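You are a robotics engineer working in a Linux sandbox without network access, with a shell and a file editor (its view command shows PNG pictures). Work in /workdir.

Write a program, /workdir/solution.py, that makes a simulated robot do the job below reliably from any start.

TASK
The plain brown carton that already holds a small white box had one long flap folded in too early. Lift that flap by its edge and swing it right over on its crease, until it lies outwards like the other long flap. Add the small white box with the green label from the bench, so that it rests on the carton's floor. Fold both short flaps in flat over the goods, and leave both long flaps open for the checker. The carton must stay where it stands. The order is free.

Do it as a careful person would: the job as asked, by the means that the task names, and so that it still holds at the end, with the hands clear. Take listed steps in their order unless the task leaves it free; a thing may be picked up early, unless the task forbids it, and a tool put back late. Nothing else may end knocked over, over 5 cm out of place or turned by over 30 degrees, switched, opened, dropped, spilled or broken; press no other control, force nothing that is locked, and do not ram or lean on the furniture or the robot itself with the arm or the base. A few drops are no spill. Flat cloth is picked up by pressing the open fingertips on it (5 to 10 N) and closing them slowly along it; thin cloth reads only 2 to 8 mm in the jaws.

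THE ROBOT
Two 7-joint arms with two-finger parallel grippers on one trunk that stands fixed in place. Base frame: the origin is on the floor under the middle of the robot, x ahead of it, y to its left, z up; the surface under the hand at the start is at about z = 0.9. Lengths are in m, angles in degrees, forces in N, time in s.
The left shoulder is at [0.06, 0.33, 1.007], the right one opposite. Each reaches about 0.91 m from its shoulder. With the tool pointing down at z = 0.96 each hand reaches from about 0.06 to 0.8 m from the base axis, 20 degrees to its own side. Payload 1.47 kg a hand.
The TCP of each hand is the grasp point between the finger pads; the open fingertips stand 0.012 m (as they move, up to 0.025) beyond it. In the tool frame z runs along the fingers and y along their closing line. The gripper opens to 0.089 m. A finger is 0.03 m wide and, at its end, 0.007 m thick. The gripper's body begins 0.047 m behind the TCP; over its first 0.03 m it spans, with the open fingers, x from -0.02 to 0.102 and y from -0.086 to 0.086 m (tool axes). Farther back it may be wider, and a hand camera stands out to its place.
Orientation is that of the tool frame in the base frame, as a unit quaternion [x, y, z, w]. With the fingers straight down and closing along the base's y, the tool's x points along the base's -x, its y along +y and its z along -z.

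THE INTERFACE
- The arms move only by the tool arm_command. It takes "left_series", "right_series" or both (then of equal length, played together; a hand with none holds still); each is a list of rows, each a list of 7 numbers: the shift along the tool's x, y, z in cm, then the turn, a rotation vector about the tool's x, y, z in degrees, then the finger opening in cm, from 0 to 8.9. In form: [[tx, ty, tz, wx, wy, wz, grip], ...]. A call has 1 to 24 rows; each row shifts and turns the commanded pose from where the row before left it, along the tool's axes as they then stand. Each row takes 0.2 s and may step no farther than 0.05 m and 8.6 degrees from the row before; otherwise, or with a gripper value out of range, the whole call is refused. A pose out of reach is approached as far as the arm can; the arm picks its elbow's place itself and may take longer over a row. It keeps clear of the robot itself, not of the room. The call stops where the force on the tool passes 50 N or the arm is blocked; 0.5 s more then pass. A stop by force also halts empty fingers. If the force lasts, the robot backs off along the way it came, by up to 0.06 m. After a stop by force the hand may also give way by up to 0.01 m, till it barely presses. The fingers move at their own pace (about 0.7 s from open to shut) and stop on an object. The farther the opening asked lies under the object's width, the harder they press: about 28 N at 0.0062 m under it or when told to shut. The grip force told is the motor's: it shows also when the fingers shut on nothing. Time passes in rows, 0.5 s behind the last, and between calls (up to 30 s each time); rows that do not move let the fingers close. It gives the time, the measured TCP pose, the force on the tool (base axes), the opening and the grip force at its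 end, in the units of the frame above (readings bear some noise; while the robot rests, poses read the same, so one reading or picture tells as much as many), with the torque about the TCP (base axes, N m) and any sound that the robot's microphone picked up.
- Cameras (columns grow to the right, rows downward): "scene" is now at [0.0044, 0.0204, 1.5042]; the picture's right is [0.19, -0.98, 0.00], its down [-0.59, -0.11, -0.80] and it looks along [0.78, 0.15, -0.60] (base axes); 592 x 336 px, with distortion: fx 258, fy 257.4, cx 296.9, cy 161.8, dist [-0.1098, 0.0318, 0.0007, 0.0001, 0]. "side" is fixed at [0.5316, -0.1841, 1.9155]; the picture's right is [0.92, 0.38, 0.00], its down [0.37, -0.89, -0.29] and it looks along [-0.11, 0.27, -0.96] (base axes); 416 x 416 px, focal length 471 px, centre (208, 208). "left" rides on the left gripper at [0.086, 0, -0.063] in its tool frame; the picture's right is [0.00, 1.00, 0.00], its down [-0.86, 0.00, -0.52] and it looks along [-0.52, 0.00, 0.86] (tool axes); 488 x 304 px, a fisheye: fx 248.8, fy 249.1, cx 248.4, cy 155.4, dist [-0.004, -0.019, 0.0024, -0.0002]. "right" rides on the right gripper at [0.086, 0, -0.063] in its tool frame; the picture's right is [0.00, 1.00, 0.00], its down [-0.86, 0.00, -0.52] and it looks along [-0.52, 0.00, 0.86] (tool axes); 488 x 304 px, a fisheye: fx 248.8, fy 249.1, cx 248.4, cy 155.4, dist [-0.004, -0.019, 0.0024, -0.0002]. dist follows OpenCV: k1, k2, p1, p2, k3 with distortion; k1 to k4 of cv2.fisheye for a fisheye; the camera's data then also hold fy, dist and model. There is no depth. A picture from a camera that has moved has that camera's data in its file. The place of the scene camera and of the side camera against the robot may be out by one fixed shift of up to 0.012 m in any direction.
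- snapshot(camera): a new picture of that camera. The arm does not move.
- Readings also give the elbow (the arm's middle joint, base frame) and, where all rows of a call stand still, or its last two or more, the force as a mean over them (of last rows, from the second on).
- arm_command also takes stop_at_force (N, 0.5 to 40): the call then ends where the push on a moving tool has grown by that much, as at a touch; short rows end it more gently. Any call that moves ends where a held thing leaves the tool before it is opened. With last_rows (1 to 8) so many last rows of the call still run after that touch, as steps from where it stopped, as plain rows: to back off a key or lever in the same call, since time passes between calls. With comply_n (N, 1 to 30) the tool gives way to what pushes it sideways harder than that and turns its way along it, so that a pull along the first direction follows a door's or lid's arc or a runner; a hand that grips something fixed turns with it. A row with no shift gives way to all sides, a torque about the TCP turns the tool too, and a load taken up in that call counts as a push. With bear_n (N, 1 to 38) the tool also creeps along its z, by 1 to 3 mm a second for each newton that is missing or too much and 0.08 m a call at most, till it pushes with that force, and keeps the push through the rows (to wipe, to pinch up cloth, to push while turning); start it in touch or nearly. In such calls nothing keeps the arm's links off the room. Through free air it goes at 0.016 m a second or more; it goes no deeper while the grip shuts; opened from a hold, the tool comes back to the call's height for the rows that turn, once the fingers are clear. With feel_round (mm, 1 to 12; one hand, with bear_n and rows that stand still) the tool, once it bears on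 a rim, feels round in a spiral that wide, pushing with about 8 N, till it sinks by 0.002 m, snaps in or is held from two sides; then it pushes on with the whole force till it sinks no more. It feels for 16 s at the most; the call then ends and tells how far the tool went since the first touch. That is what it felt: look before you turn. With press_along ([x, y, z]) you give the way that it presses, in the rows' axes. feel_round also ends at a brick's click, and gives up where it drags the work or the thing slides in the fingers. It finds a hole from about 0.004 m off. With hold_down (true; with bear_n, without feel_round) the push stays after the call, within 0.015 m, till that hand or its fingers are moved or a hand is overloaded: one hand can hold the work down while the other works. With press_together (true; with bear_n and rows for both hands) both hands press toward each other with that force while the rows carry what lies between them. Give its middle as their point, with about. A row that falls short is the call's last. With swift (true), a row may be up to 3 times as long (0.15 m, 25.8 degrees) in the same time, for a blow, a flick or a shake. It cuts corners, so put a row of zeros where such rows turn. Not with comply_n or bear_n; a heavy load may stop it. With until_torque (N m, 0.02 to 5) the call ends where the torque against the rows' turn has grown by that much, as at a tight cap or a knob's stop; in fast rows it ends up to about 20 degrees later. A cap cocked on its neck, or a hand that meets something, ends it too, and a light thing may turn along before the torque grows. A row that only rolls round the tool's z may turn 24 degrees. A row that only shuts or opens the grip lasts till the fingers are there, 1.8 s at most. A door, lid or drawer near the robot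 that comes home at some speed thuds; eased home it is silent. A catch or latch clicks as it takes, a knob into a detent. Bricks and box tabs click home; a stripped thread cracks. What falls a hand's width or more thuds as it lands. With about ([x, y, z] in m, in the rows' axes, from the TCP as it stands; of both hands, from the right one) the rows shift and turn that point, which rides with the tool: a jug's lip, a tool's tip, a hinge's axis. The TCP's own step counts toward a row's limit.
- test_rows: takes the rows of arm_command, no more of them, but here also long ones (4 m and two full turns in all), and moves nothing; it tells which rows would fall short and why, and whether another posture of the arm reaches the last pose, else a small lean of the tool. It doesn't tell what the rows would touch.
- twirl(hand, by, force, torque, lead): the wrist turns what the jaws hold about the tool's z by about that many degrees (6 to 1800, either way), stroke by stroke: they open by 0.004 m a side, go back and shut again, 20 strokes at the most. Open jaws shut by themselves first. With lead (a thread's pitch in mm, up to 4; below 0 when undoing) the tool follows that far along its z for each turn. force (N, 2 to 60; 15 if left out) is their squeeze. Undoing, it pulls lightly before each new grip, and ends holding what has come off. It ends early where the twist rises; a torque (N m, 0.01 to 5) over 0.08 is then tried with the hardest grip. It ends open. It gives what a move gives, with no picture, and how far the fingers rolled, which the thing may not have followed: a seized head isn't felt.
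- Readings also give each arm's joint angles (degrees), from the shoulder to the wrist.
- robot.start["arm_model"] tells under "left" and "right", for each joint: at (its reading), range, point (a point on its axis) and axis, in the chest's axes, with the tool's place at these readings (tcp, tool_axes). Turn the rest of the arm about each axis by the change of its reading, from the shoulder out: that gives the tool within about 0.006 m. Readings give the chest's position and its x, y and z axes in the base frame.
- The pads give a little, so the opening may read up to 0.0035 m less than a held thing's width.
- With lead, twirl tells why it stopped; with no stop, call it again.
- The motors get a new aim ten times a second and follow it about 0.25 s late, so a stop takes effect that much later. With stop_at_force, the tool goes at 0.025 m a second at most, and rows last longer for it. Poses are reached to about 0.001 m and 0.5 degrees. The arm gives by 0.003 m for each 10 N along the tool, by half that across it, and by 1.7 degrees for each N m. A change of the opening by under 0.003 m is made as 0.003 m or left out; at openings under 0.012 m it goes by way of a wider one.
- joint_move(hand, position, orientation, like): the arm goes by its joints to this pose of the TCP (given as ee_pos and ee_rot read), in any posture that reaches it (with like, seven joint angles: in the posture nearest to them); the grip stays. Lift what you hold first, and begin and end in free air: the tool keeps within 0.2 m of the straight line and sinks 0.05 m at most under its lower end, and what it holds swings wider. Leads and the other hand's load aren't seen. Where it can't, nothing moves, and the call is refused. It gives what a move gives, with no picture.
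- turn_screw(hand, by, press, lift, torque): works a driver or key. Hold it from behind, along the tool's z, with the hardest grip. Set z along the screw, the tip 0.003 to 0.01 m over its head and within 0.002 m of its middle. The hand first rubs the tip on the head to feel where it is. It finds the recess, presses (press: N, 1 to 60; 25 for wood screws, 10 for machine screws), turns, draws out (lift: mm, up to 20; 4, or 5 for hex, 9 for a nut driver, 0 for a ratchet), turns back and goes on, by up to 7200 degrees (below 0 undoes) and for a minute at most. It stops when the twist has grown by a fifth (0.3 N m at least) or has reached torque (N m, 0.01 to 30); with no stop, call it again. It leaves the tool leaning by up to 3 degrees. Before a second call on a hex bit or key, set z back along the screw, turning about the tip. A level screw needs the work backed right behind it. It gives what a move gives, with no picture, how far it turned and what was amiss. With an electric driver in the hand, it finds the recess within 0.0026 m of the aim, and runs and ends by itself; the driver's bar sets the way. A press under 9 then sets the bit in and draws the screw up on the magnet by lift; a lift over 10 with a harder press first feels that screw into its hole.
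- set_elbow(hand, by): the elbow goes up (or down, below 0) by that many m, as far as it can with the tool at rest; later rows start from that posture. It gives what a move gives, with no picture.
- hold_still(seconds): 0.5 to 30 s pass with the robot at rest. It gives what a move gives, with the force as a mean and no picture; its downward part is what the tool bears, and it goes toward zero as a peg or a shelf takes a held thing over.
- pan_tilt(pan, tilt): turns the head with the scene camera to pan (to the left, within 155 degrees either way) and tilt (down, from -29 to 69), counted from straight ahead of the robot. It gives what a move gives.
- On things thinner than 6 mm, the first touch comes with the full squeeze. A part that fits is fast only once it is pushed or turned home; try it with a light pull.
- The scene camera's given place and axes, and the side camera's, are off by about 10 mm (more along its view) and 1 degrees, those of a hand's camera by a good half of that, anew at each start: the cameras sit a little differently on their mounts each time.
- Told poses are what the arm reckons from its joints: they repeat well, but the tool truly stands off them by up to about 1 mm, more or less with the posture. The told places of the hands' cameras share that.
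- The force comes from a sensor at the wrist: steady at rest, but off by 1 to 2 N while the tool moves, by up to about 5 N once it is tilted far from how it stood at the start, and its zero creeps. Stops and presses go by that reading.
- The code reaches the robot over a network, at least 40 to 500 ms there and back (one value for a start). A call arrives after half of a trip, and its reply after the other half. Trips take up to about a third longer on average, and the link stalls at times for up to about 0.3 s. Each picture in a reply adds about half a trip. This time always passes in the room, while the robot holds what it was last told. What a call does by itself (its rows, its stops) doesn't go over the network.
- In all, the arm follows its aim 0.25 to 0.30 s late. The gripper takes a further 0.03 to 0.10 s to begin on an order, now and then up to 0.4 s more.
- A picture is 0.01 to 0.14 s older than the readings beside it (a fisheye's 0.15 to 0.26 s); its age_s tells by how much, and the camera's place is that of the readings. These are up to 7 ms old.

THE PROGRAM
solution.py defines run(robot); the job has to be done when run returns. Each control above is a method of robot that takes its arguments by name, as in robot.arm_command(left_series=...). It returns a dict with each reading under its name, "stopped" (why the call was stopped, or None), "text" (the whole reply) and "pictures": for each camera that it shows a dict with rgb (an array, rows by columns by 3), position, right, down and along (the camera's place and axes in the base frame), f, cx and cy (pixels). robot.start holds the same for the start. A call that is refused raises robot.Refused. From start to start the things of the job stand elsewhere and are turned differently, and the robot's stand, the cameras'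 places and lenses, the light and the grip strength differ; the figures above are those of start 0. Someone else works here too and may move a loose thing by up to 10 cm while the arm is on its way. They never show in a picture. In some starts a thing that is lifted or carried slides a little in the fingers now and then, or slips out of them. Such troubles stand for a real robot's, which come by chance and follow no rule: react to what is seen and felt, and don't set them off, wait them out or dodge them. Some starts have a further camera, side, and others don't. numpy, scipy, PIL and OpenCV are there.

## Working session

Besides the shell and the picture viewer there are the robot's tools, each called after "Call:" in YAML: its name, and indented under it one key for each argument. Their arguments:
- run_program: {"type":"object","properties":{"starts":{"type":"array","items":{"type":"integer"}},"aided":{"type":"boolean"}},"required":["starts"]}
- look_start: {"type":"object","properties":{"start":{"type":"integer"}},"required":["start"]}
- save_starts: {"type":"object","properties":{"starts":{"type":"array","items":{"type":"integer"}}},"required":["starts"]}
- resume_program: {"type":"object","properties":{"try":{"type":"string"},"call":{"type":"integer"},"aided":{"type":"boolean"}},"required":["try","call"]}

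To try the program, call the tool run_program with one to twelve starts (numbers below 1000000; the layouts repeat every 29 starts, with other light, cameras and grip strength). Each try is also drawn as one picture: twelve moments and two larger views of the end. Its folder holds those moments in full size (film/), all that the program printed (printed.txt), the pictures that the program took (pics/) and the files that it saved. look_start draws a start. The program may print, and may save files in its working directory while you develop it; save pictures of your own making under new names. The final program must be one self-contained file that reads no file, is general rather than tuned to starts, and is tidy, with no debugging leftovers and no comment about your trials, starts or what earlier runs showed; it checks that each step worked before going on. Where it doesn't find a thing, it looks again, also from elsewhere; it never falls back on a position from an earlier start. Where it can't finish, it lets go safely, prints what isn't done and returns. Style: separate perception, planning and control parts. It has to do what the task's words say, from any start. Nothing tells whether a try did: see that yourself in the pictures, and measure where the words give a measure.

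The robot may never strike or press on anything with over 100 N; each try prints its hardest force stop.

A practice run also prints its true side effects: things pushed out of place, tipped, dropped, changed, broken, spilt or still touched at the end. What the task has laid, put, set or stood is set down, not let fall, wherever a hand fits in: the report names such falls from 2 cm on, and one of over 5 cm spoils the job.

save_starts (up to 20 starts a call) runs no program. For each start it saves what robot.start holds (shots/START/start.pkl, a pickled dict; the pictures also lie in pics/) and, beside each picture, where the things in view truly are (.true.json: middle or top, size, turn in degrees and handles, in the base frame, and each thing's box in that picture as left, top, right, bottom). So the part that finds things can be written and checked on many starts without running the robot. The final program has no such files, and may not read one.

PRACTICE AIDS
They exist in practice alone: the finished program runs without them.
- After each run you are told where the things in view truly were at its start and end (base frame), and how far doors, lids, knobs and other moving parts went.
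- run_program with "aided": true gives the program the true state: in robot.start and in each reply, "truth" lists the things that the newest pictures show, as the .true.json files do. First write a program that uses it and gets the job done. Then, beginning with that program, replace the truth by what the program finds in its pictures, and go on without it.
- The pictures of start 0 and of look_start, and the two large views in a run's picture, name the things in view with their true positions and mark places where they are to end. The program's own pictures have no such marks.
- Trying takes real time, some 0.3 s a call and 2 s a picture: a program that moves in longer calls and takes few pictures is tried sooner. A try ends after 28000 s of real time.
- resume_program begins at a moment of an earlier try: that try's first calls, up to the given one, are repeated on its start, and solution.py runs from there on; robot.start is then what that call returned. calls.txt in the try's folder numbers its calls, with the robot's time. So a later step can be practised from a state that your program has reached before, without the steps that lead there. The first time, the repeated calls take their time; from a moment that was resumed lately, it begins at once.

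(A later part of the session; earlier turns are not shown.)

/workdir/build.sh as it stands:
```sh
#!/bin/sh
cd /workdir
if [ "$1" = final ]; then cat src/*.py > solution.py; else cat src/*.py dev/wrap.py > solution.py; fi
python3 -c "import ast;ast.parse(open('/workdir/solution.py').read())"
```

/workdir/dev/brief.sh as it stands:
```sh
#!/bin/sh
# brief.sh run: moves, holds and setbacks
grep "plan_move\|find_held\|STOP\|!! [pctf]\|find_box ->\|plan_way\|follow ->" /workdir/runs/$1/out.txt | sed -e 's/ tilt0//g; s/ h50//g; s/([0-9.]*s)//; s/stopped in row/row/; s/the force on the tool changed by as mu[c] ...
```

Call:
run_program:
  starts: [149,164,165,166,168,169]

```text
start 149: the program ran to its end; ended at 339 s after 174 calls; force stops 0; side effects: none; picture: runs/027_start149/film.png
truly, at the start (base frame, m): order box long back flap middle [0.576, -0.18, 1.023], turned to 21.6 degrees (shut 0.0, open 190.0); box of cable clips middle [0.411, 0.278, 0.925], turned -47.0 degrees; order box inside top [0.53, -0.18, 0.904], turned -90.0 degrees; order box short left flap middle [0.53, -0.039, 1.036], turned to 125.0 degrees (shut 0.0, open 190.0); order box short right flap middle [0.53, -0.321, 1.036], turned to 125.0 degrees (shut 0.0, open 190.0); order box long front flap middle [0.407, -0.18, 1.007], turned to 180.5 degrees (shut 0.0, open 190.0); order box middle [0.53, -0.18, 0.953], turned -90.0 degrees; stretch film dispenser middle [0.669, 0.163, 0.936], turned -52.0 degrees; staple gun magazine slider middle [0.529, 0.234, 0.916], slid to 0.0 (shut 0.0, open 0.09); staple gun lever middle [0.548, 0.356, 1.032], turned to -0.0 degrees (shut 0.0, open 22.0); box of wood screws middle [0.53, -0.24, 0.934], turned -90.0 degrees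; staple gun middle [0.545, 0.336, 0.961], turned -99.0 degrees; stretch film dispenser film roll middle [0.729, 0.21, 0.936], turned to -0.0 degrees (shut 0.0, open 360.0)
truly, at the end (base frame, m): order box long back flap middle [0.653, -0.18, 1.008], turned to 180.1 degrees (shut 0.0, open 190.0); box of cable clips middle [0.528, -0.127, 0.929], turned -60.0 degrees; order box inside top [0.53, -0.18, 0.904], turned -90.0 degrees; order box short left flap middle [0.53, -0.102, 1.003], turned to 0.1 degrees (shut 0.0, open 190.0); order box short right flap middle [0.53, -0.258, 1.004], turned to 1.0 degrees (shut 0.0, open 190.0); order box long front flap middle [0.407, -0.18, 1.007], turned to 181.0 degrees (shut 0.0, open 190.0); staple gun lever middle [0.548, 0.356, 1.032], turned to -0.0 degrees (shut 0.0, open 22.0); staple gun middle [0.545, 0.336, 0.961], turned -99.0 degrees; box of wood screws middle [0.53, -0.24, 0.934], turned -90.0 degrees; order box middle [0.53, -0.18, 0.953], turned -90.0 degrees; staple gun magazine slider middle [0.529, 0.234, 0.916], slid to 0.0 (shut 0.0, open 0.09); cable reel first socket flap middle [0.605, 0.603, 1.096], turned to 0.0 degrees (shut 0.0, open 95.0); stretch film dispenser middle [0.669, 0.163, 0.936], turned -52.0 degrees
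truly, parts that move: order box long back flap turns from 0 (shut) to 190 (open) degrees: 21.6 at the start, 21.6 to 180.1 on the way, 180.1 at the end; order box short left flap turns from 0 (shut) to 190 (open) degrees: 125 at the start, 0.1 to 125.1 on the way, 0.1 at the end; order box short right flap turns from 0 (shut) to 190 (open) degrees: 125 at the start, 1 to 125.1 on the way, 1 at the end; order box long front flap turns from 0 (shut) to 190 (open) degrees: 180.5 at the start, 180.5 to 181 on the way, 181 at the end; staple gun magazine slider slides from 0 (shut) to 90 (open) mm: 0 at the start, 0 to 0 on the way, 0 at the end; staple gun lever turns from 0 (shut) to 22 (open) degrees: -0 at the start, -0 to -0 on the way, -0 at the end; stretch film dispenser film roll turns from 0 (shut) to 360 (open) degrees: -0 at the start, -0 to -0 on the way, -0 at the end; cable reel first socket flap turns from 0 (shut) to 95 (open) degrees: 0 at the start, 0 to 0 on the way, 0 at the end
Trying again: the box was moved.
Done.

start 164: the program ran to its end; ended at 265 s after 139 calls; force stops 0; side effects: none; picture: runs/027_start164/film.png
truly, at the start (base frame, m): order box long back flap middle [0.576, -0.13, 1.023], turned to 21.6 degrees (shut 0.0, open 190.0); box of cable clips middle [0.429, 0.186, 0.925], turned 168.0 degrees; order box inside top [0.53, -0.13, 0.904], turned -90.0 degrees; order box short left flap middle [0.53, 0.011, 1.036], turned to 125.0 degrees (shut 0.0, open 190.0); order box short right flap middle [0.53, -0.271, 1.036], turned to 125.0 degrees (shut 0.0, open 190.0); order box long front flap middle [0.407, -0.13, 1.007], turned to 180.5 degrees (shut 0.0, open 190.0); staple gun magazine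 slider middle [0.529, 0.284, 0.916], slid to 0.0 (shut 0.0, open 0.09); staple gun lever middle [0.548, 0.406, 1.032], turned to -0.0 degrees (shut 0.0, open 22.0); stretch film dispenser middle [0.669, 0.213, 0.936], turned -52.0 degrees; order box middle [0.53, -0.13, 0.953], turned -90.0 degrees; staple gun middle [0.545, 0.386, 0.961], turned -99.0 degrees; box of wood screws middle [0.53, -0.19, 0.934], turned -90.0 degrees
truly, at the end (base frame, m): order box long back flap middle [0.653, -0.13, 1.007], turned to 181.1 degrees (shut 0.0, open 190.0); box of cable clips middle [0.527, -0.077, 0.929], turned 120.0 degrees; order box short left flap middle [0.53, -0.052, 1.003], turned to 0.3 degrees (shut 0.0, open 190.0); order box short right flap middle [0.53, -0.208, 1.003], turned to 0.2 degrees (shut 0.0, open 190.0); order box long front flap middle [0.407, -0.13, 1.007], turned to 181.0 degrees (shut 0.0, open 190.0); staple gun lever middle [0.548, 0.406, 1.032], turned to -0.0 degrees (shut 0.0, open 22.0); box of wood screws middle [0.53, -0.19, 0.934], turned -90.0 degrees; staple gun middle [0.545, 0.386, 0.961], turned -99.0 degrees; staple gun magazine slider middle [0.529, 0.284, 0.916], slid to 0.0 (shut 0.0, open 0.09); order box middle [0.53, -0.13, 0.953], turned -90.0 degrees; stretch film dispenser middle [0.669, 0.213, 0.936], turned -52.0 degrees; tape gun middle [0.638, -0.436, 0.933], turned -112.0 degrees
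truly, parts that move: order box long back flap turns from 0 (shut) to 190 (open) degrees: 21.6 at the start, 21.6 to 181.1 on the way, 181.1 at the end; order box short left flap turns from 0 (shut) to 190 (open) degrees: 125 at the start, 0.3 to 125.1 on the way, 0.3 at the end; order box short right flap turns from 0 (shut) to 190 (open) degrees: 125 at the start, 0.2 to 125.1 on the way, 0.2 at the end; order box long front flap turns from 0 (shut) to 190 (open) degrees: 180.5 at the start, 180.5 to 181 on the way, 181 at the end; staple gun magazine slider slides from 0 (shut) to 90 (open) mm: 0 at the start, 0 to 0 on the way, 0 at the end; staple gun lever turns from 0 (shut) to 22 (open) degrees: -0 at the start, -0 to -0 on the way, -0 at the end; tape gun tape roll turns from 0 (shut) to 360 (open) degrees: 0.1 at the start, 0.1 to 0.1 on the way, 0.1 at the end; tape gun pressure roller turns from 0 (shut) to 360 (open) degrees: -0 at the start, -0 to -0 on the way, -0 at the end
Done.

start 165: the program ran to its end; ended at 529 s after 248 calls; force stops 0; side effects: none; picture: runs/027_start165/film.png
truly, at the start (base frame, m): order box long back flap middle [0.576, -0.08, 1.023], turned to 21.6 degrees (shut 0.0, open 190.0); box of cable clips middle [0.317, 0.406, 0.925], turned 76.0 degrees; order box inside top [0.53, -0.08, 0.904], turned -90.0 degrees; order box short left flap middle [0.53, 0.061, 1.036], turned to 125.0 degrees (shut 0.0, open 190.0); order box short right flap middle [0.53, -0.221, 1.036], turned to 125.0 degrees (shut 0.0, open 190.0); order box long front flap middle [0.407, -0.08, 1.007], turned to 180.5 degrees (shut 0.0, open 190.0); order box middle [0.53, -0.08, 0.953], turned -90.0 degrees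; box of wood screws middle [0.53, -0.14, 0.934], turned -90.0 degrees
truly, at the end (base frame, m): order box long back flap middle [0.653, -0.08, 1.007], turned to 180.5 degrees (shut 0.0, open 190.0); box of cable clips middle [0.531, -0.027, 0.929], turned -60.0 degrees; order box inside top [0.53, -0.08, 0.904], turned -90.0 degrees; order box short left flap middle [0.53, -0.002, 1.003], turned to 0.3 degrees (shut 0.0, open 190.0); order box short right flap middle [0.53, -0.158, 1.003], turned to 0.2 degrees (shut 0.0, open 190.0); order box long front flap middle [0.407, -0.08, 1.007], turned to 181.0 degrees (shut 0.0, open 190.0); staple gun lever middle [0.548, 0.456, 1.032], turned to -0.0 degrees (shut 0.0, open 22.0); staple gun magazine slider middle [0.529, 0.334, 0.916], slid to 0.0 (shut 0.0, open 0.09); box of wood screws middle [0.53, -0.14, 0.934], turned -90.0 degrees; staple gun middle [0.545, 0.436, 0.961], turned -99.0 degrees; order box middle [0.53, -0.08, 0.953], turned -90.0 degrees; stretch film dispenser middle [0.669, 0.263, 0.936], turned -52.0 degrees; tape gun middle [0.638, -0.386, 0.933], turned -112.0 degrees
truly, parts that move: order box long back flap turns from 0 (shut) to 190 (open) degrees: 21.6 at the start, 21.6 to 180.5 on the way, 180.5 at the end; order box short left flap turns from 0 (shut) to 190 (open) degrees: 125 at the start, 0.3 to 125.1 on the way, 0.3 at the end; order box short right flap turns from 0 (shut) to 190 (open) degrees: 125 at the start, 0.2 to 125.1 on the way, 0.2 at the end; order box long front flap turns from 0 (shut) to 190 (open) degrees: 180.5 at the start, 180.5 to 181 on the way, 181 at the end; staple gun lever turns from 0 (shut) to 22 (open) degrees: -0 at the start, -0 to -0 on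 the way, -0 at the end; staple gun magazine slider slides from 0 (shut) to 90 (open) mm: 0 at the start, 0 to 0 on the way, 0 at the end; tape gun tape roll turns from 0 (shut) to 360 (open) degrees: 0.1 at the start, 0.1 to 0.1 on the way, 0.1 at the end; tape gun pressure roller turns from 0 (shut) to 360 (open) degrees: -0 at the start, -0 to -0 on the way, -0 at the end
Trying again: the box slipped out of the fingers.
Trying again: the box slipped out of the fingers.
Done.

start 166: the program ran to its end; ended at 298 s after 152 calls; force stops 0; side effects: none; picture: runs/027_start166/film.png
truly, at the start (base frame, m): order box long back flap middle [0.576, -0.08, 1.023], turned to 21.6 degrees (shut 0.0, open 190.0); box of cable clips middle [0.358, 0.154, 0.925], turned -165.0 degrees; order box inside top [0.53, -0.08, 0.904], turned -90.0 degrees; order box short left flap middle [0.53, 0.061, 1.036], turned to 125.0 degrees (shut 0.0, open 190.0); order box short right flap middle [0.53, -0.221, 1.036], turned to 125.0 degrees (shut 0.0, open 190.0); order box long front flap middle [0.407, -0.08, 1.007], turned to 180.5 degrees (shut 0.0, open 190.0); box of wood screws middle [0.53, -0.14, 0.934], turned -90.0 degrees; order box middle [0.53, -0.08, 0.953], turned -90.0 degrees
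truly, at the end (base frame, m): order box long back flap middle [0.653, -0.08, 1.007], turned to 181.3 degrees (shut 0.0, open 190.0); box of cable clips middle [0.529, -0.028, 0.929], turned 60.0 degrees; order box short left flap middle [0.53, -0.002, 1.004], turned to 1.2 degrees (shut 0.0, open 190.0); order box short right flap middle [0.53, -0.158, 1.003], turned to 0.1 degrees (shut 0.0, open 190.0); order box long front flap middle [0.407, -0.08, 1.007], turned to 181.0 degrees (shut 0.0, open 190.0); staple gun lever middle [0.548, 0.456, 1.032], turned to -0.0 degrees (shut 0.0, open 22.0); staple gun magazine slider middle [0.529, 0.334, 0.916], slid to 0.0 (shut 0.0, open 0.09); box of wood screws middle [0.53, -0.14, 0.934], turned -90.0 degrees; staple gun middle [0.545, 0.436, 0.961], turned -99.0 degrees; order box middle [0.53, -0.08, 0.953], turned -90.0 degrees; tape gun middle [0.638, -0.386, 0.933], turned -112.0 degrees; stretch film dispenser middle [0.669, 0.263, 0.936], turned -52.0 degrees
truly, parts that move: order box long back flap turns from 0 (shut) to 190 (open) degrees: 21.6 at the start, 21.6 to 181.3 on the way, 181.3 at the end; order box short left flap turns from 0 (shut) to 190 (open) degrees: 125 at the start, 1.2 to 125.1 on the way, 1.2 at the end; order box short right flap turns from 0 (shut) to 190 (open) degrees: 125 at the start, 0.1 to 125.2 on the way, 0.1 at the end; order box long front flap turns from 0 (shut) to 190 (open) degrees: 180.5 at the start, 180.5 to 181 on the way, 181 at the end; staple gun lever turns from 0 (shut) to 22 (open) degrees: -0 at the start, -0 to -0 on the way, -0 at the end; staple gun magazine slider slides from 0 (shut) to 90 (open) mm: 0 at the start, 0 to 0 on the way, 0 at the end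; tape gun tape roll turns from 0 (shut) to 360 (open) degrees: 0.1 at the start, 0.1 to 0.1 on the way, 0.1 at the end; tape gun pressure roller turns from 0 (shut) to 360 (open) degrees: -0 at the start, -0 to -0 on the way, -0 at the end
Done.

start 168: the program ran to its end; ended at 264 s after 149 calls; force stops 0; side effects: none; picture: runs/027_start168/film.png
truly, at the start (base frame, m): order box long back flap middle [0.576, -0.18, 1.023], turned to 21.6 degrees (shut 0.0, open 190.0); box of cable clips middle [0.384, 0.108, 0.925], turned 37.0 degrees; order box inside top [0.53, -0.18, 0.904], turned -90.0 degrees; order box short left flap middle [0.53, -0.039, 1.036], turned to 125.0 degrees (shut 0.0, open 190.0); order box short right flap middle [0.53, -0.321, 1.036], turned to 125.0 degrees (shut 0.0, open 190.0); stretch film dispenser middle [0.669, 0.163, 0.936], turned -52.0 degrees; staple gun magazine slider middle [0.529, 0.234, 0.916], slid to 0.0 (shut 0.0, open 0.09); order box long front flap middle [0.407, -0.18, 1.007], turned to 180.5 degrees (shut 0.0, open 190.0); staple gun lever middle [0.548, 0.356, 1.032], turned to -0.0 degrees (shut 0.0, open 22.0); order box middle [0.53, -0.18, 0.953], turned -90.0 degrees; stretch film dispenser film roll middle [0.729, 0.21, 0.936], turned to -0.0 degrees (shut 0.0, open 360.0); staple gun middle [0.545, 0.336, 0.961], turned -99.0 degrees; box of wood screws middle [0.53, -0.24, 0.934], turned -90.0 degrees
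truly, at the end (base frame, m): order box long back flap middle [0.653, -0.18, 1.007], turned to 180.6 degrees (shut 0.0, open 190.0); box of cable clips middle [0.529, -0.127, 0.929], turned -120.0 degrees; order box inside top [0.53, -0.18, 0.904], turned -90.0 degrees; order box short left flap middle [0.53, -0.102, 1.004], turned to 0.8 degrees (shut 0.0, open 190.0); order box short right flap middle [0.53, -0.258, 1.003], turned to 0.4 degrees (shut 0.0, open 190.0); order box long front flap middle [0.407, -0.18, 1.007], turned to 181.0 degrees (shut 0.0, open 190.0); staple gun lever middle [0.548, 0.356, 1.032], turned to -0.0 degrees (shut 0.0, open 22.0); box of wood screws middle [0.53, -0.24, 0.934], turned -90.0 degrees; staple gun middle [0.545, 0.336, 0.961], turned -99.0 degrees; order box middle [0.53, -0.18, 0.953], turned -90.0 degrees; staple gun magazine slider middle [0.529, 0.234, 0.916], slid to 0.0 (shut 0.0, open 0.09); cable reel first socket flap middle [0.605, 0.603, 1.096], turned to 0.0 degrees (shut 0.0, open 95.0); stretch film dispenser middle [0.669, 0.163, 0.936], turned -52.0 degrees
truly, parts that move: order box long back flap turns from 0 (shut) to 190 (open) degrees: 21.6 at the start, 21.6 to 180.6 on the way, 180.6 at the end; order box short left flap turns from 0 (shut) to 190 (open) degrees: 125 at the start, 0.8 to 125.1 on the way, 0.8 at the end; order box short right flap turns from 0 (shut) to 190 (open) degrees: 125 at the start, 0.4 to 125.1 on the way, 0.4 at the end; staple gun magazine slider slides from 0 (shut) to 90 (open) mm: 0 at the start, 0 to 0 on the way, 0 at the end; order box long front flap turns from 0 (shut) to 190 (open) degrees: 180.5 at the start, 180.5 to 181 on the way, 181 at the end; staple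 gun lever turns from 0 (shut) to 22 (open) degrees: -0 at the start, -0 to -0 on the way, -0 at the end; stretch film dispenser film roll turns from 0 (shut) to 360 (open) degrees: -0 at the start, -0 to -0 on the way, -0 at the end; cable reel first socket flap turns from 0 (shut) to 95 (open) degrees: 0 at the start, 0 to 0 on the way, 0 at the end
Done.

start 169: the program ran to its end; ended at 274 s after 143 calls; force stops 0; side effects: none; picture: runs/027_start169/film.png
truly, at the start (base frame, m): order box long back flap middle [0.576, -0.13, 1.023], turned to 21.6 degrees (shut 0.0, open 190.0); box of cable clips middle [0.303, 0.129, 0.925], turned 119.0 degrees; order box inside top [0.53, -0.13, 0.904], turned -90.0 degrees; order box short left flap middle [0.53, 0.011, 1.036], turned to 125.0 degrees (shut 0.0, open 190.0); order box short right flap middle [0.53, -0.271, 1.036], turned to 125.0 degrees (shut 0.0, open 190.0); order box long front flap middle [0.407, -0.13, 1.007], turned to 180.5 degrees (shut 0.0, open 190.0); box of wood screws middle [0.53, -0.19, 0.934], turned -90.0 degrees; order box middle [0.53, -0.13, 0.953], turned -90.0 degrees
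truly, at the end (base frame, m): order box long back flap middle [0.653, -0.13, 1.007], turned to 181.1 degrees (shut 0.0, open 190.0); box of cable clips middle [0.531, -0.076, 0.929], turned 120.0 degrees; order box inside top [0.53, -0.13, 0.904], turned -90.0 degrees; order box short left flap middle [0.53, -0.052, 1.004], turned to 0.9 degrees (shut 0.0, open 190.0); order box short right flap middle [0.53, -0.208, 1.003], turned to -0.0 degrees (shut 0.0, open 190.0); order box long front flap middle [0.407, -0.13, 1.007], turned to 181.0 degrees (shut 0.0, open 190.0); staple gun lever middle [0.548, 0.406, 1.032], turned to -0.0 degrees (shut 0.0, open 22.0); box of wood screws middle [0.53, -0.19, 0.934], turned -90.0 degrees; staple gun middle [0.545, 0.386, 0.961], turned -99.0 degrees; staple gun magazine slider middle [0.529, 0.284, 0.916], slid to 0.0 (shut 0.0, open 0.09); order box middle [0.53, -0.13, 0.953], turned -90.0 degrees; stretch film dispenser middle [0.669, 0.213, 0.936], turned -52.0 degrees; tape gun middle [0.638, -0.436, 0.933], turned -112.0 degrees
truly, parts that move: order box long back flap turns from 0 (shut) to 190 (open) degrees: 21.6 at the start, 21.6 to 181.1 on the way, 181.1 at the end; order box short left flap turns from 0 (shut) to 190 (open) degrees: 125 at the start, 0.9 to 125.1 on the way, 0.9 at the end; order box short right flap turns from 0 (shut) to 190 (open) degrees: 125 at the start, -0 to 125.1 on the way, -0 at the end; order box long front flap turns from 0 (shut) to 190 (open) degrees: 180.5 at the start, 180.5 to 181 on the way, 181 at the end; staple gun lever turns from 0 (shut) to 22 (open) degrees: -0 at the start, -0 to -0 on the way, -0 at the end; staple gun magazine slider slides from 0 (shut)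 to 90 (open) mm: 0 at the start, 0 to 0 on the way, 0 at the end; tape gun tape roll turns from 0 (shut) to 360 (open) degrees: 0.1 at the start, 0.1 to 0.1 on the way, 0.1 at the end; tape gun pressure roller turns from 0 (shut) to 360 (open) degrees: -0 at the start, -0 to -0 on the way, -0 at the end
Done.
```

```bash
cd /workdir; for d in runs/027_*; do echo "== $d"; grep -h "find_box ->\|!! [pc]" $d/out.txt | sed -e 's/([0-9.]*s)//; s/  */ /g; s/find_box -> //' | cut -c1-110; done; W=130 sh dev/brief.sh 027_start165 | grep -v "^ #[0-9]* H" | head -30
```

```text
== runs/027_start149
 #58 [0.870, Box([0.4103, 0.2777, 0.925] y133 tilt0 h50)] 
 #89 [0.936, Box([0.409, 0.3659, 0.925] y134 tilt0 h50)] 
 #141 [0.801, Box([0.5266, -0.1276, 0.929] y120 tilt0 h50)] 
== runs/027_start164
 #58 [0.868, Box([0.4283, 0.1848, 0.925] y167 tilt0 h50)] 
 #106 [0.817, Box([0.5255, -0.0769, 0.929] y120 tilt0 h50)] 
== runs/027_start165
 #59 [0.940, Box([0.3174, 0.406, 0.925] y77 tilt0 h50)] 
 !! put_box: the box slipped out of the fingers
 #104 [0.876, Box([0.3175, 0.4064, 0.925] y77 tilt0 h50)] 
 !! put_box: the box slipped out of the fingers
 #149 [0.919, Box([0.3244, 0.3905, 0.925] y79 tilt0 h50)] 
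 #214 [0.860, Box([0.5312, -0.0258, 0.929] y119 tilt0 h50)] 
== runs/027_start166
 #60 [0.905, Box([0.3566, 0.153, 0.925] y15 tilt0 h50)] 
 #115 [0.810, Box([0.5276, -0.0294, 0.929] y60 tilt0 h50)] 
== runs/027_start168
 #57 [0.917, Box([0.3833, 0.107, 0.925] y37 tilt0 h50)] 
 #114 [0.847, Box([0.5286, -0.1274, 0.929] y61 tilt0 h50)] 
== runs/027_start169
 #61 [0.825, Box([0.3026, 0.1296, 0.925] y119 tilt0 h50)] 
 #109 [0.828, Box([0.5293, -0.0758, 0.929] y120 tilt0 h50)] 
 #59 find_box [0.940, [0.3174, 0.406, 0.925] y77)] 
#59 plan_move Move(left Grip([0.0, 0.0, 0.0187] z[0.0, 0.0, -1.0] o0.089 c0.0) P([0.317, 0.406, 0.944] y-103 z[0.0, 0.0, -1.0]) re
 #72 plan_way [[0.5307, -0.0251, 0.929] y60)
 #73 STOP left row 5 (left hand): the held thing left the tool; the comman [0.3305, 0.3785, 0.9781] [-0.1, 0.1, -0.2] 0.0528 []
 #73 follow False P([0.33, 0.378, 0.978] y-116 z[-0.0, -0.0, -1.0]) wanted P([0.332, 0.375, 0.978] y-118 z[-0.0, -0.0, -1.0])
 !! put_box: the box slipped out of the fingers
 #104 find_box [0.876, [0.3175, 0.4064, 0.925] y77)] 
#104 plan_move Move(left Grip([0.0, 0.0, 0.0187] z[0.0, 0.0, -1.0] o0.089 c0.0) P([0.318, 0.406, 0.944] y77 z[0.0, 0.0, -1.0]) rel
 #119 plan_way [[0.5307, -0.0251, 0.929] y120)
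 #120 STOP left row 5 (left hand): the held thing left the tool; the comman [0.3396, 0.364, 0.9773] [0.5, -0.1, -0.1] 0.0528 []
 #120 follow False P([0.34, 0.364, 0.977] y82 z[0.0, 0.0, -1.0]) wanted P([0.34, 0.364, 0.978] y82 z[-0.0, -0.0, -1.0])
 !! put_box: the box slipped out of the fingers
 #149 find_box [0.919, [0.3244, 0.3905, 0.925] y79)] 
#149 plan_move Move(left Grip([0.0, 0.0, 0.0187] z[0.0, 0.0, -1.0] o0.089 c0.0) P([0.324, 0.391, 0.944] y-101 z[0.0, 0.0, -1.0]) r
 #164 plan_way [[0.5308, -0.0252, 0.929] y60)
 #188 plan_way [[0.5308, -0.0252, 0.929] y120)
 #200 STOP left row 11 (left hand): force [0.5303, -0.0254, 0.9533] [0.4, 0.0, -0.2] 0.064 []
 #200 follow False P([0.53, -0.025, 0.953] y120 z[0.0, -0.01, -1.0]) wanted P([0.53, -0.025, 0.946] y120 z[-0.0, -0.01, -1.0])
 #214 find_box [0.860, [0.5312, -0.0258, 0.929] y119)] 
 #223 STOP left [0.5314, -0.0175, 1.0342] [0.7, -1.1, -0.3] 0.0 ['heard: thud']
 #232 STOP right [0.5312, -0.1412, 1.0338] [0.2, -0.7, -0.1] 0.0 ['heard: thud']
```

View /workdir/runs/027_start165/film.png

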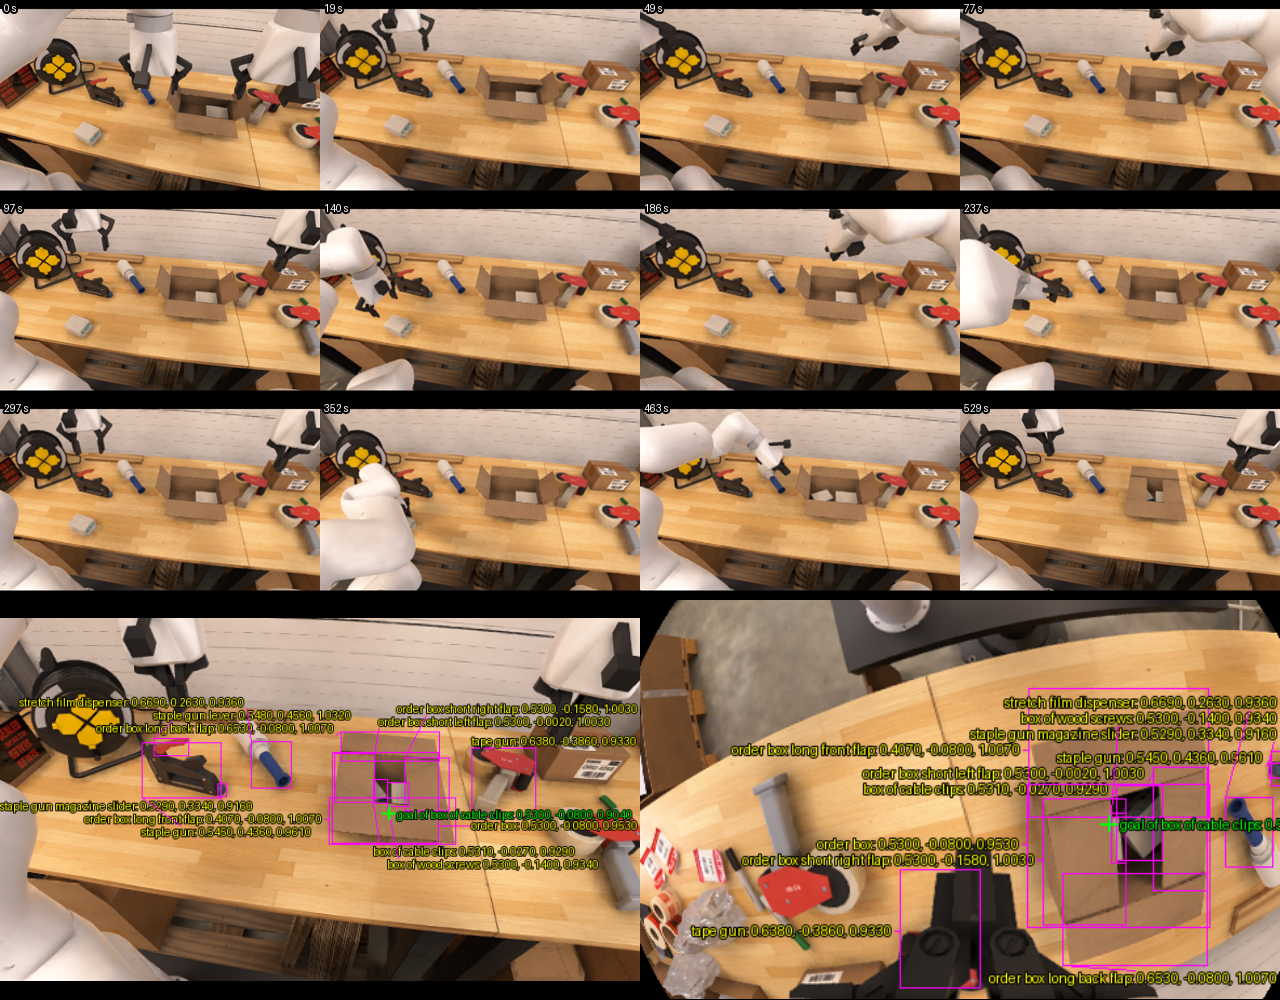

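```bash
cd /workdir; ./build.sh final; cp solution.py dev/final_v3.py; diff solution.py dev/final_v2.py | grep -c '^[<>]'; grep -n "open(\|pickle\|truth\|DEV" solution.py; python3 -m pyflakes solution.py 2>/dev/null; awk 'length>120' solution.py | wc -l
```

```text
11
0
```

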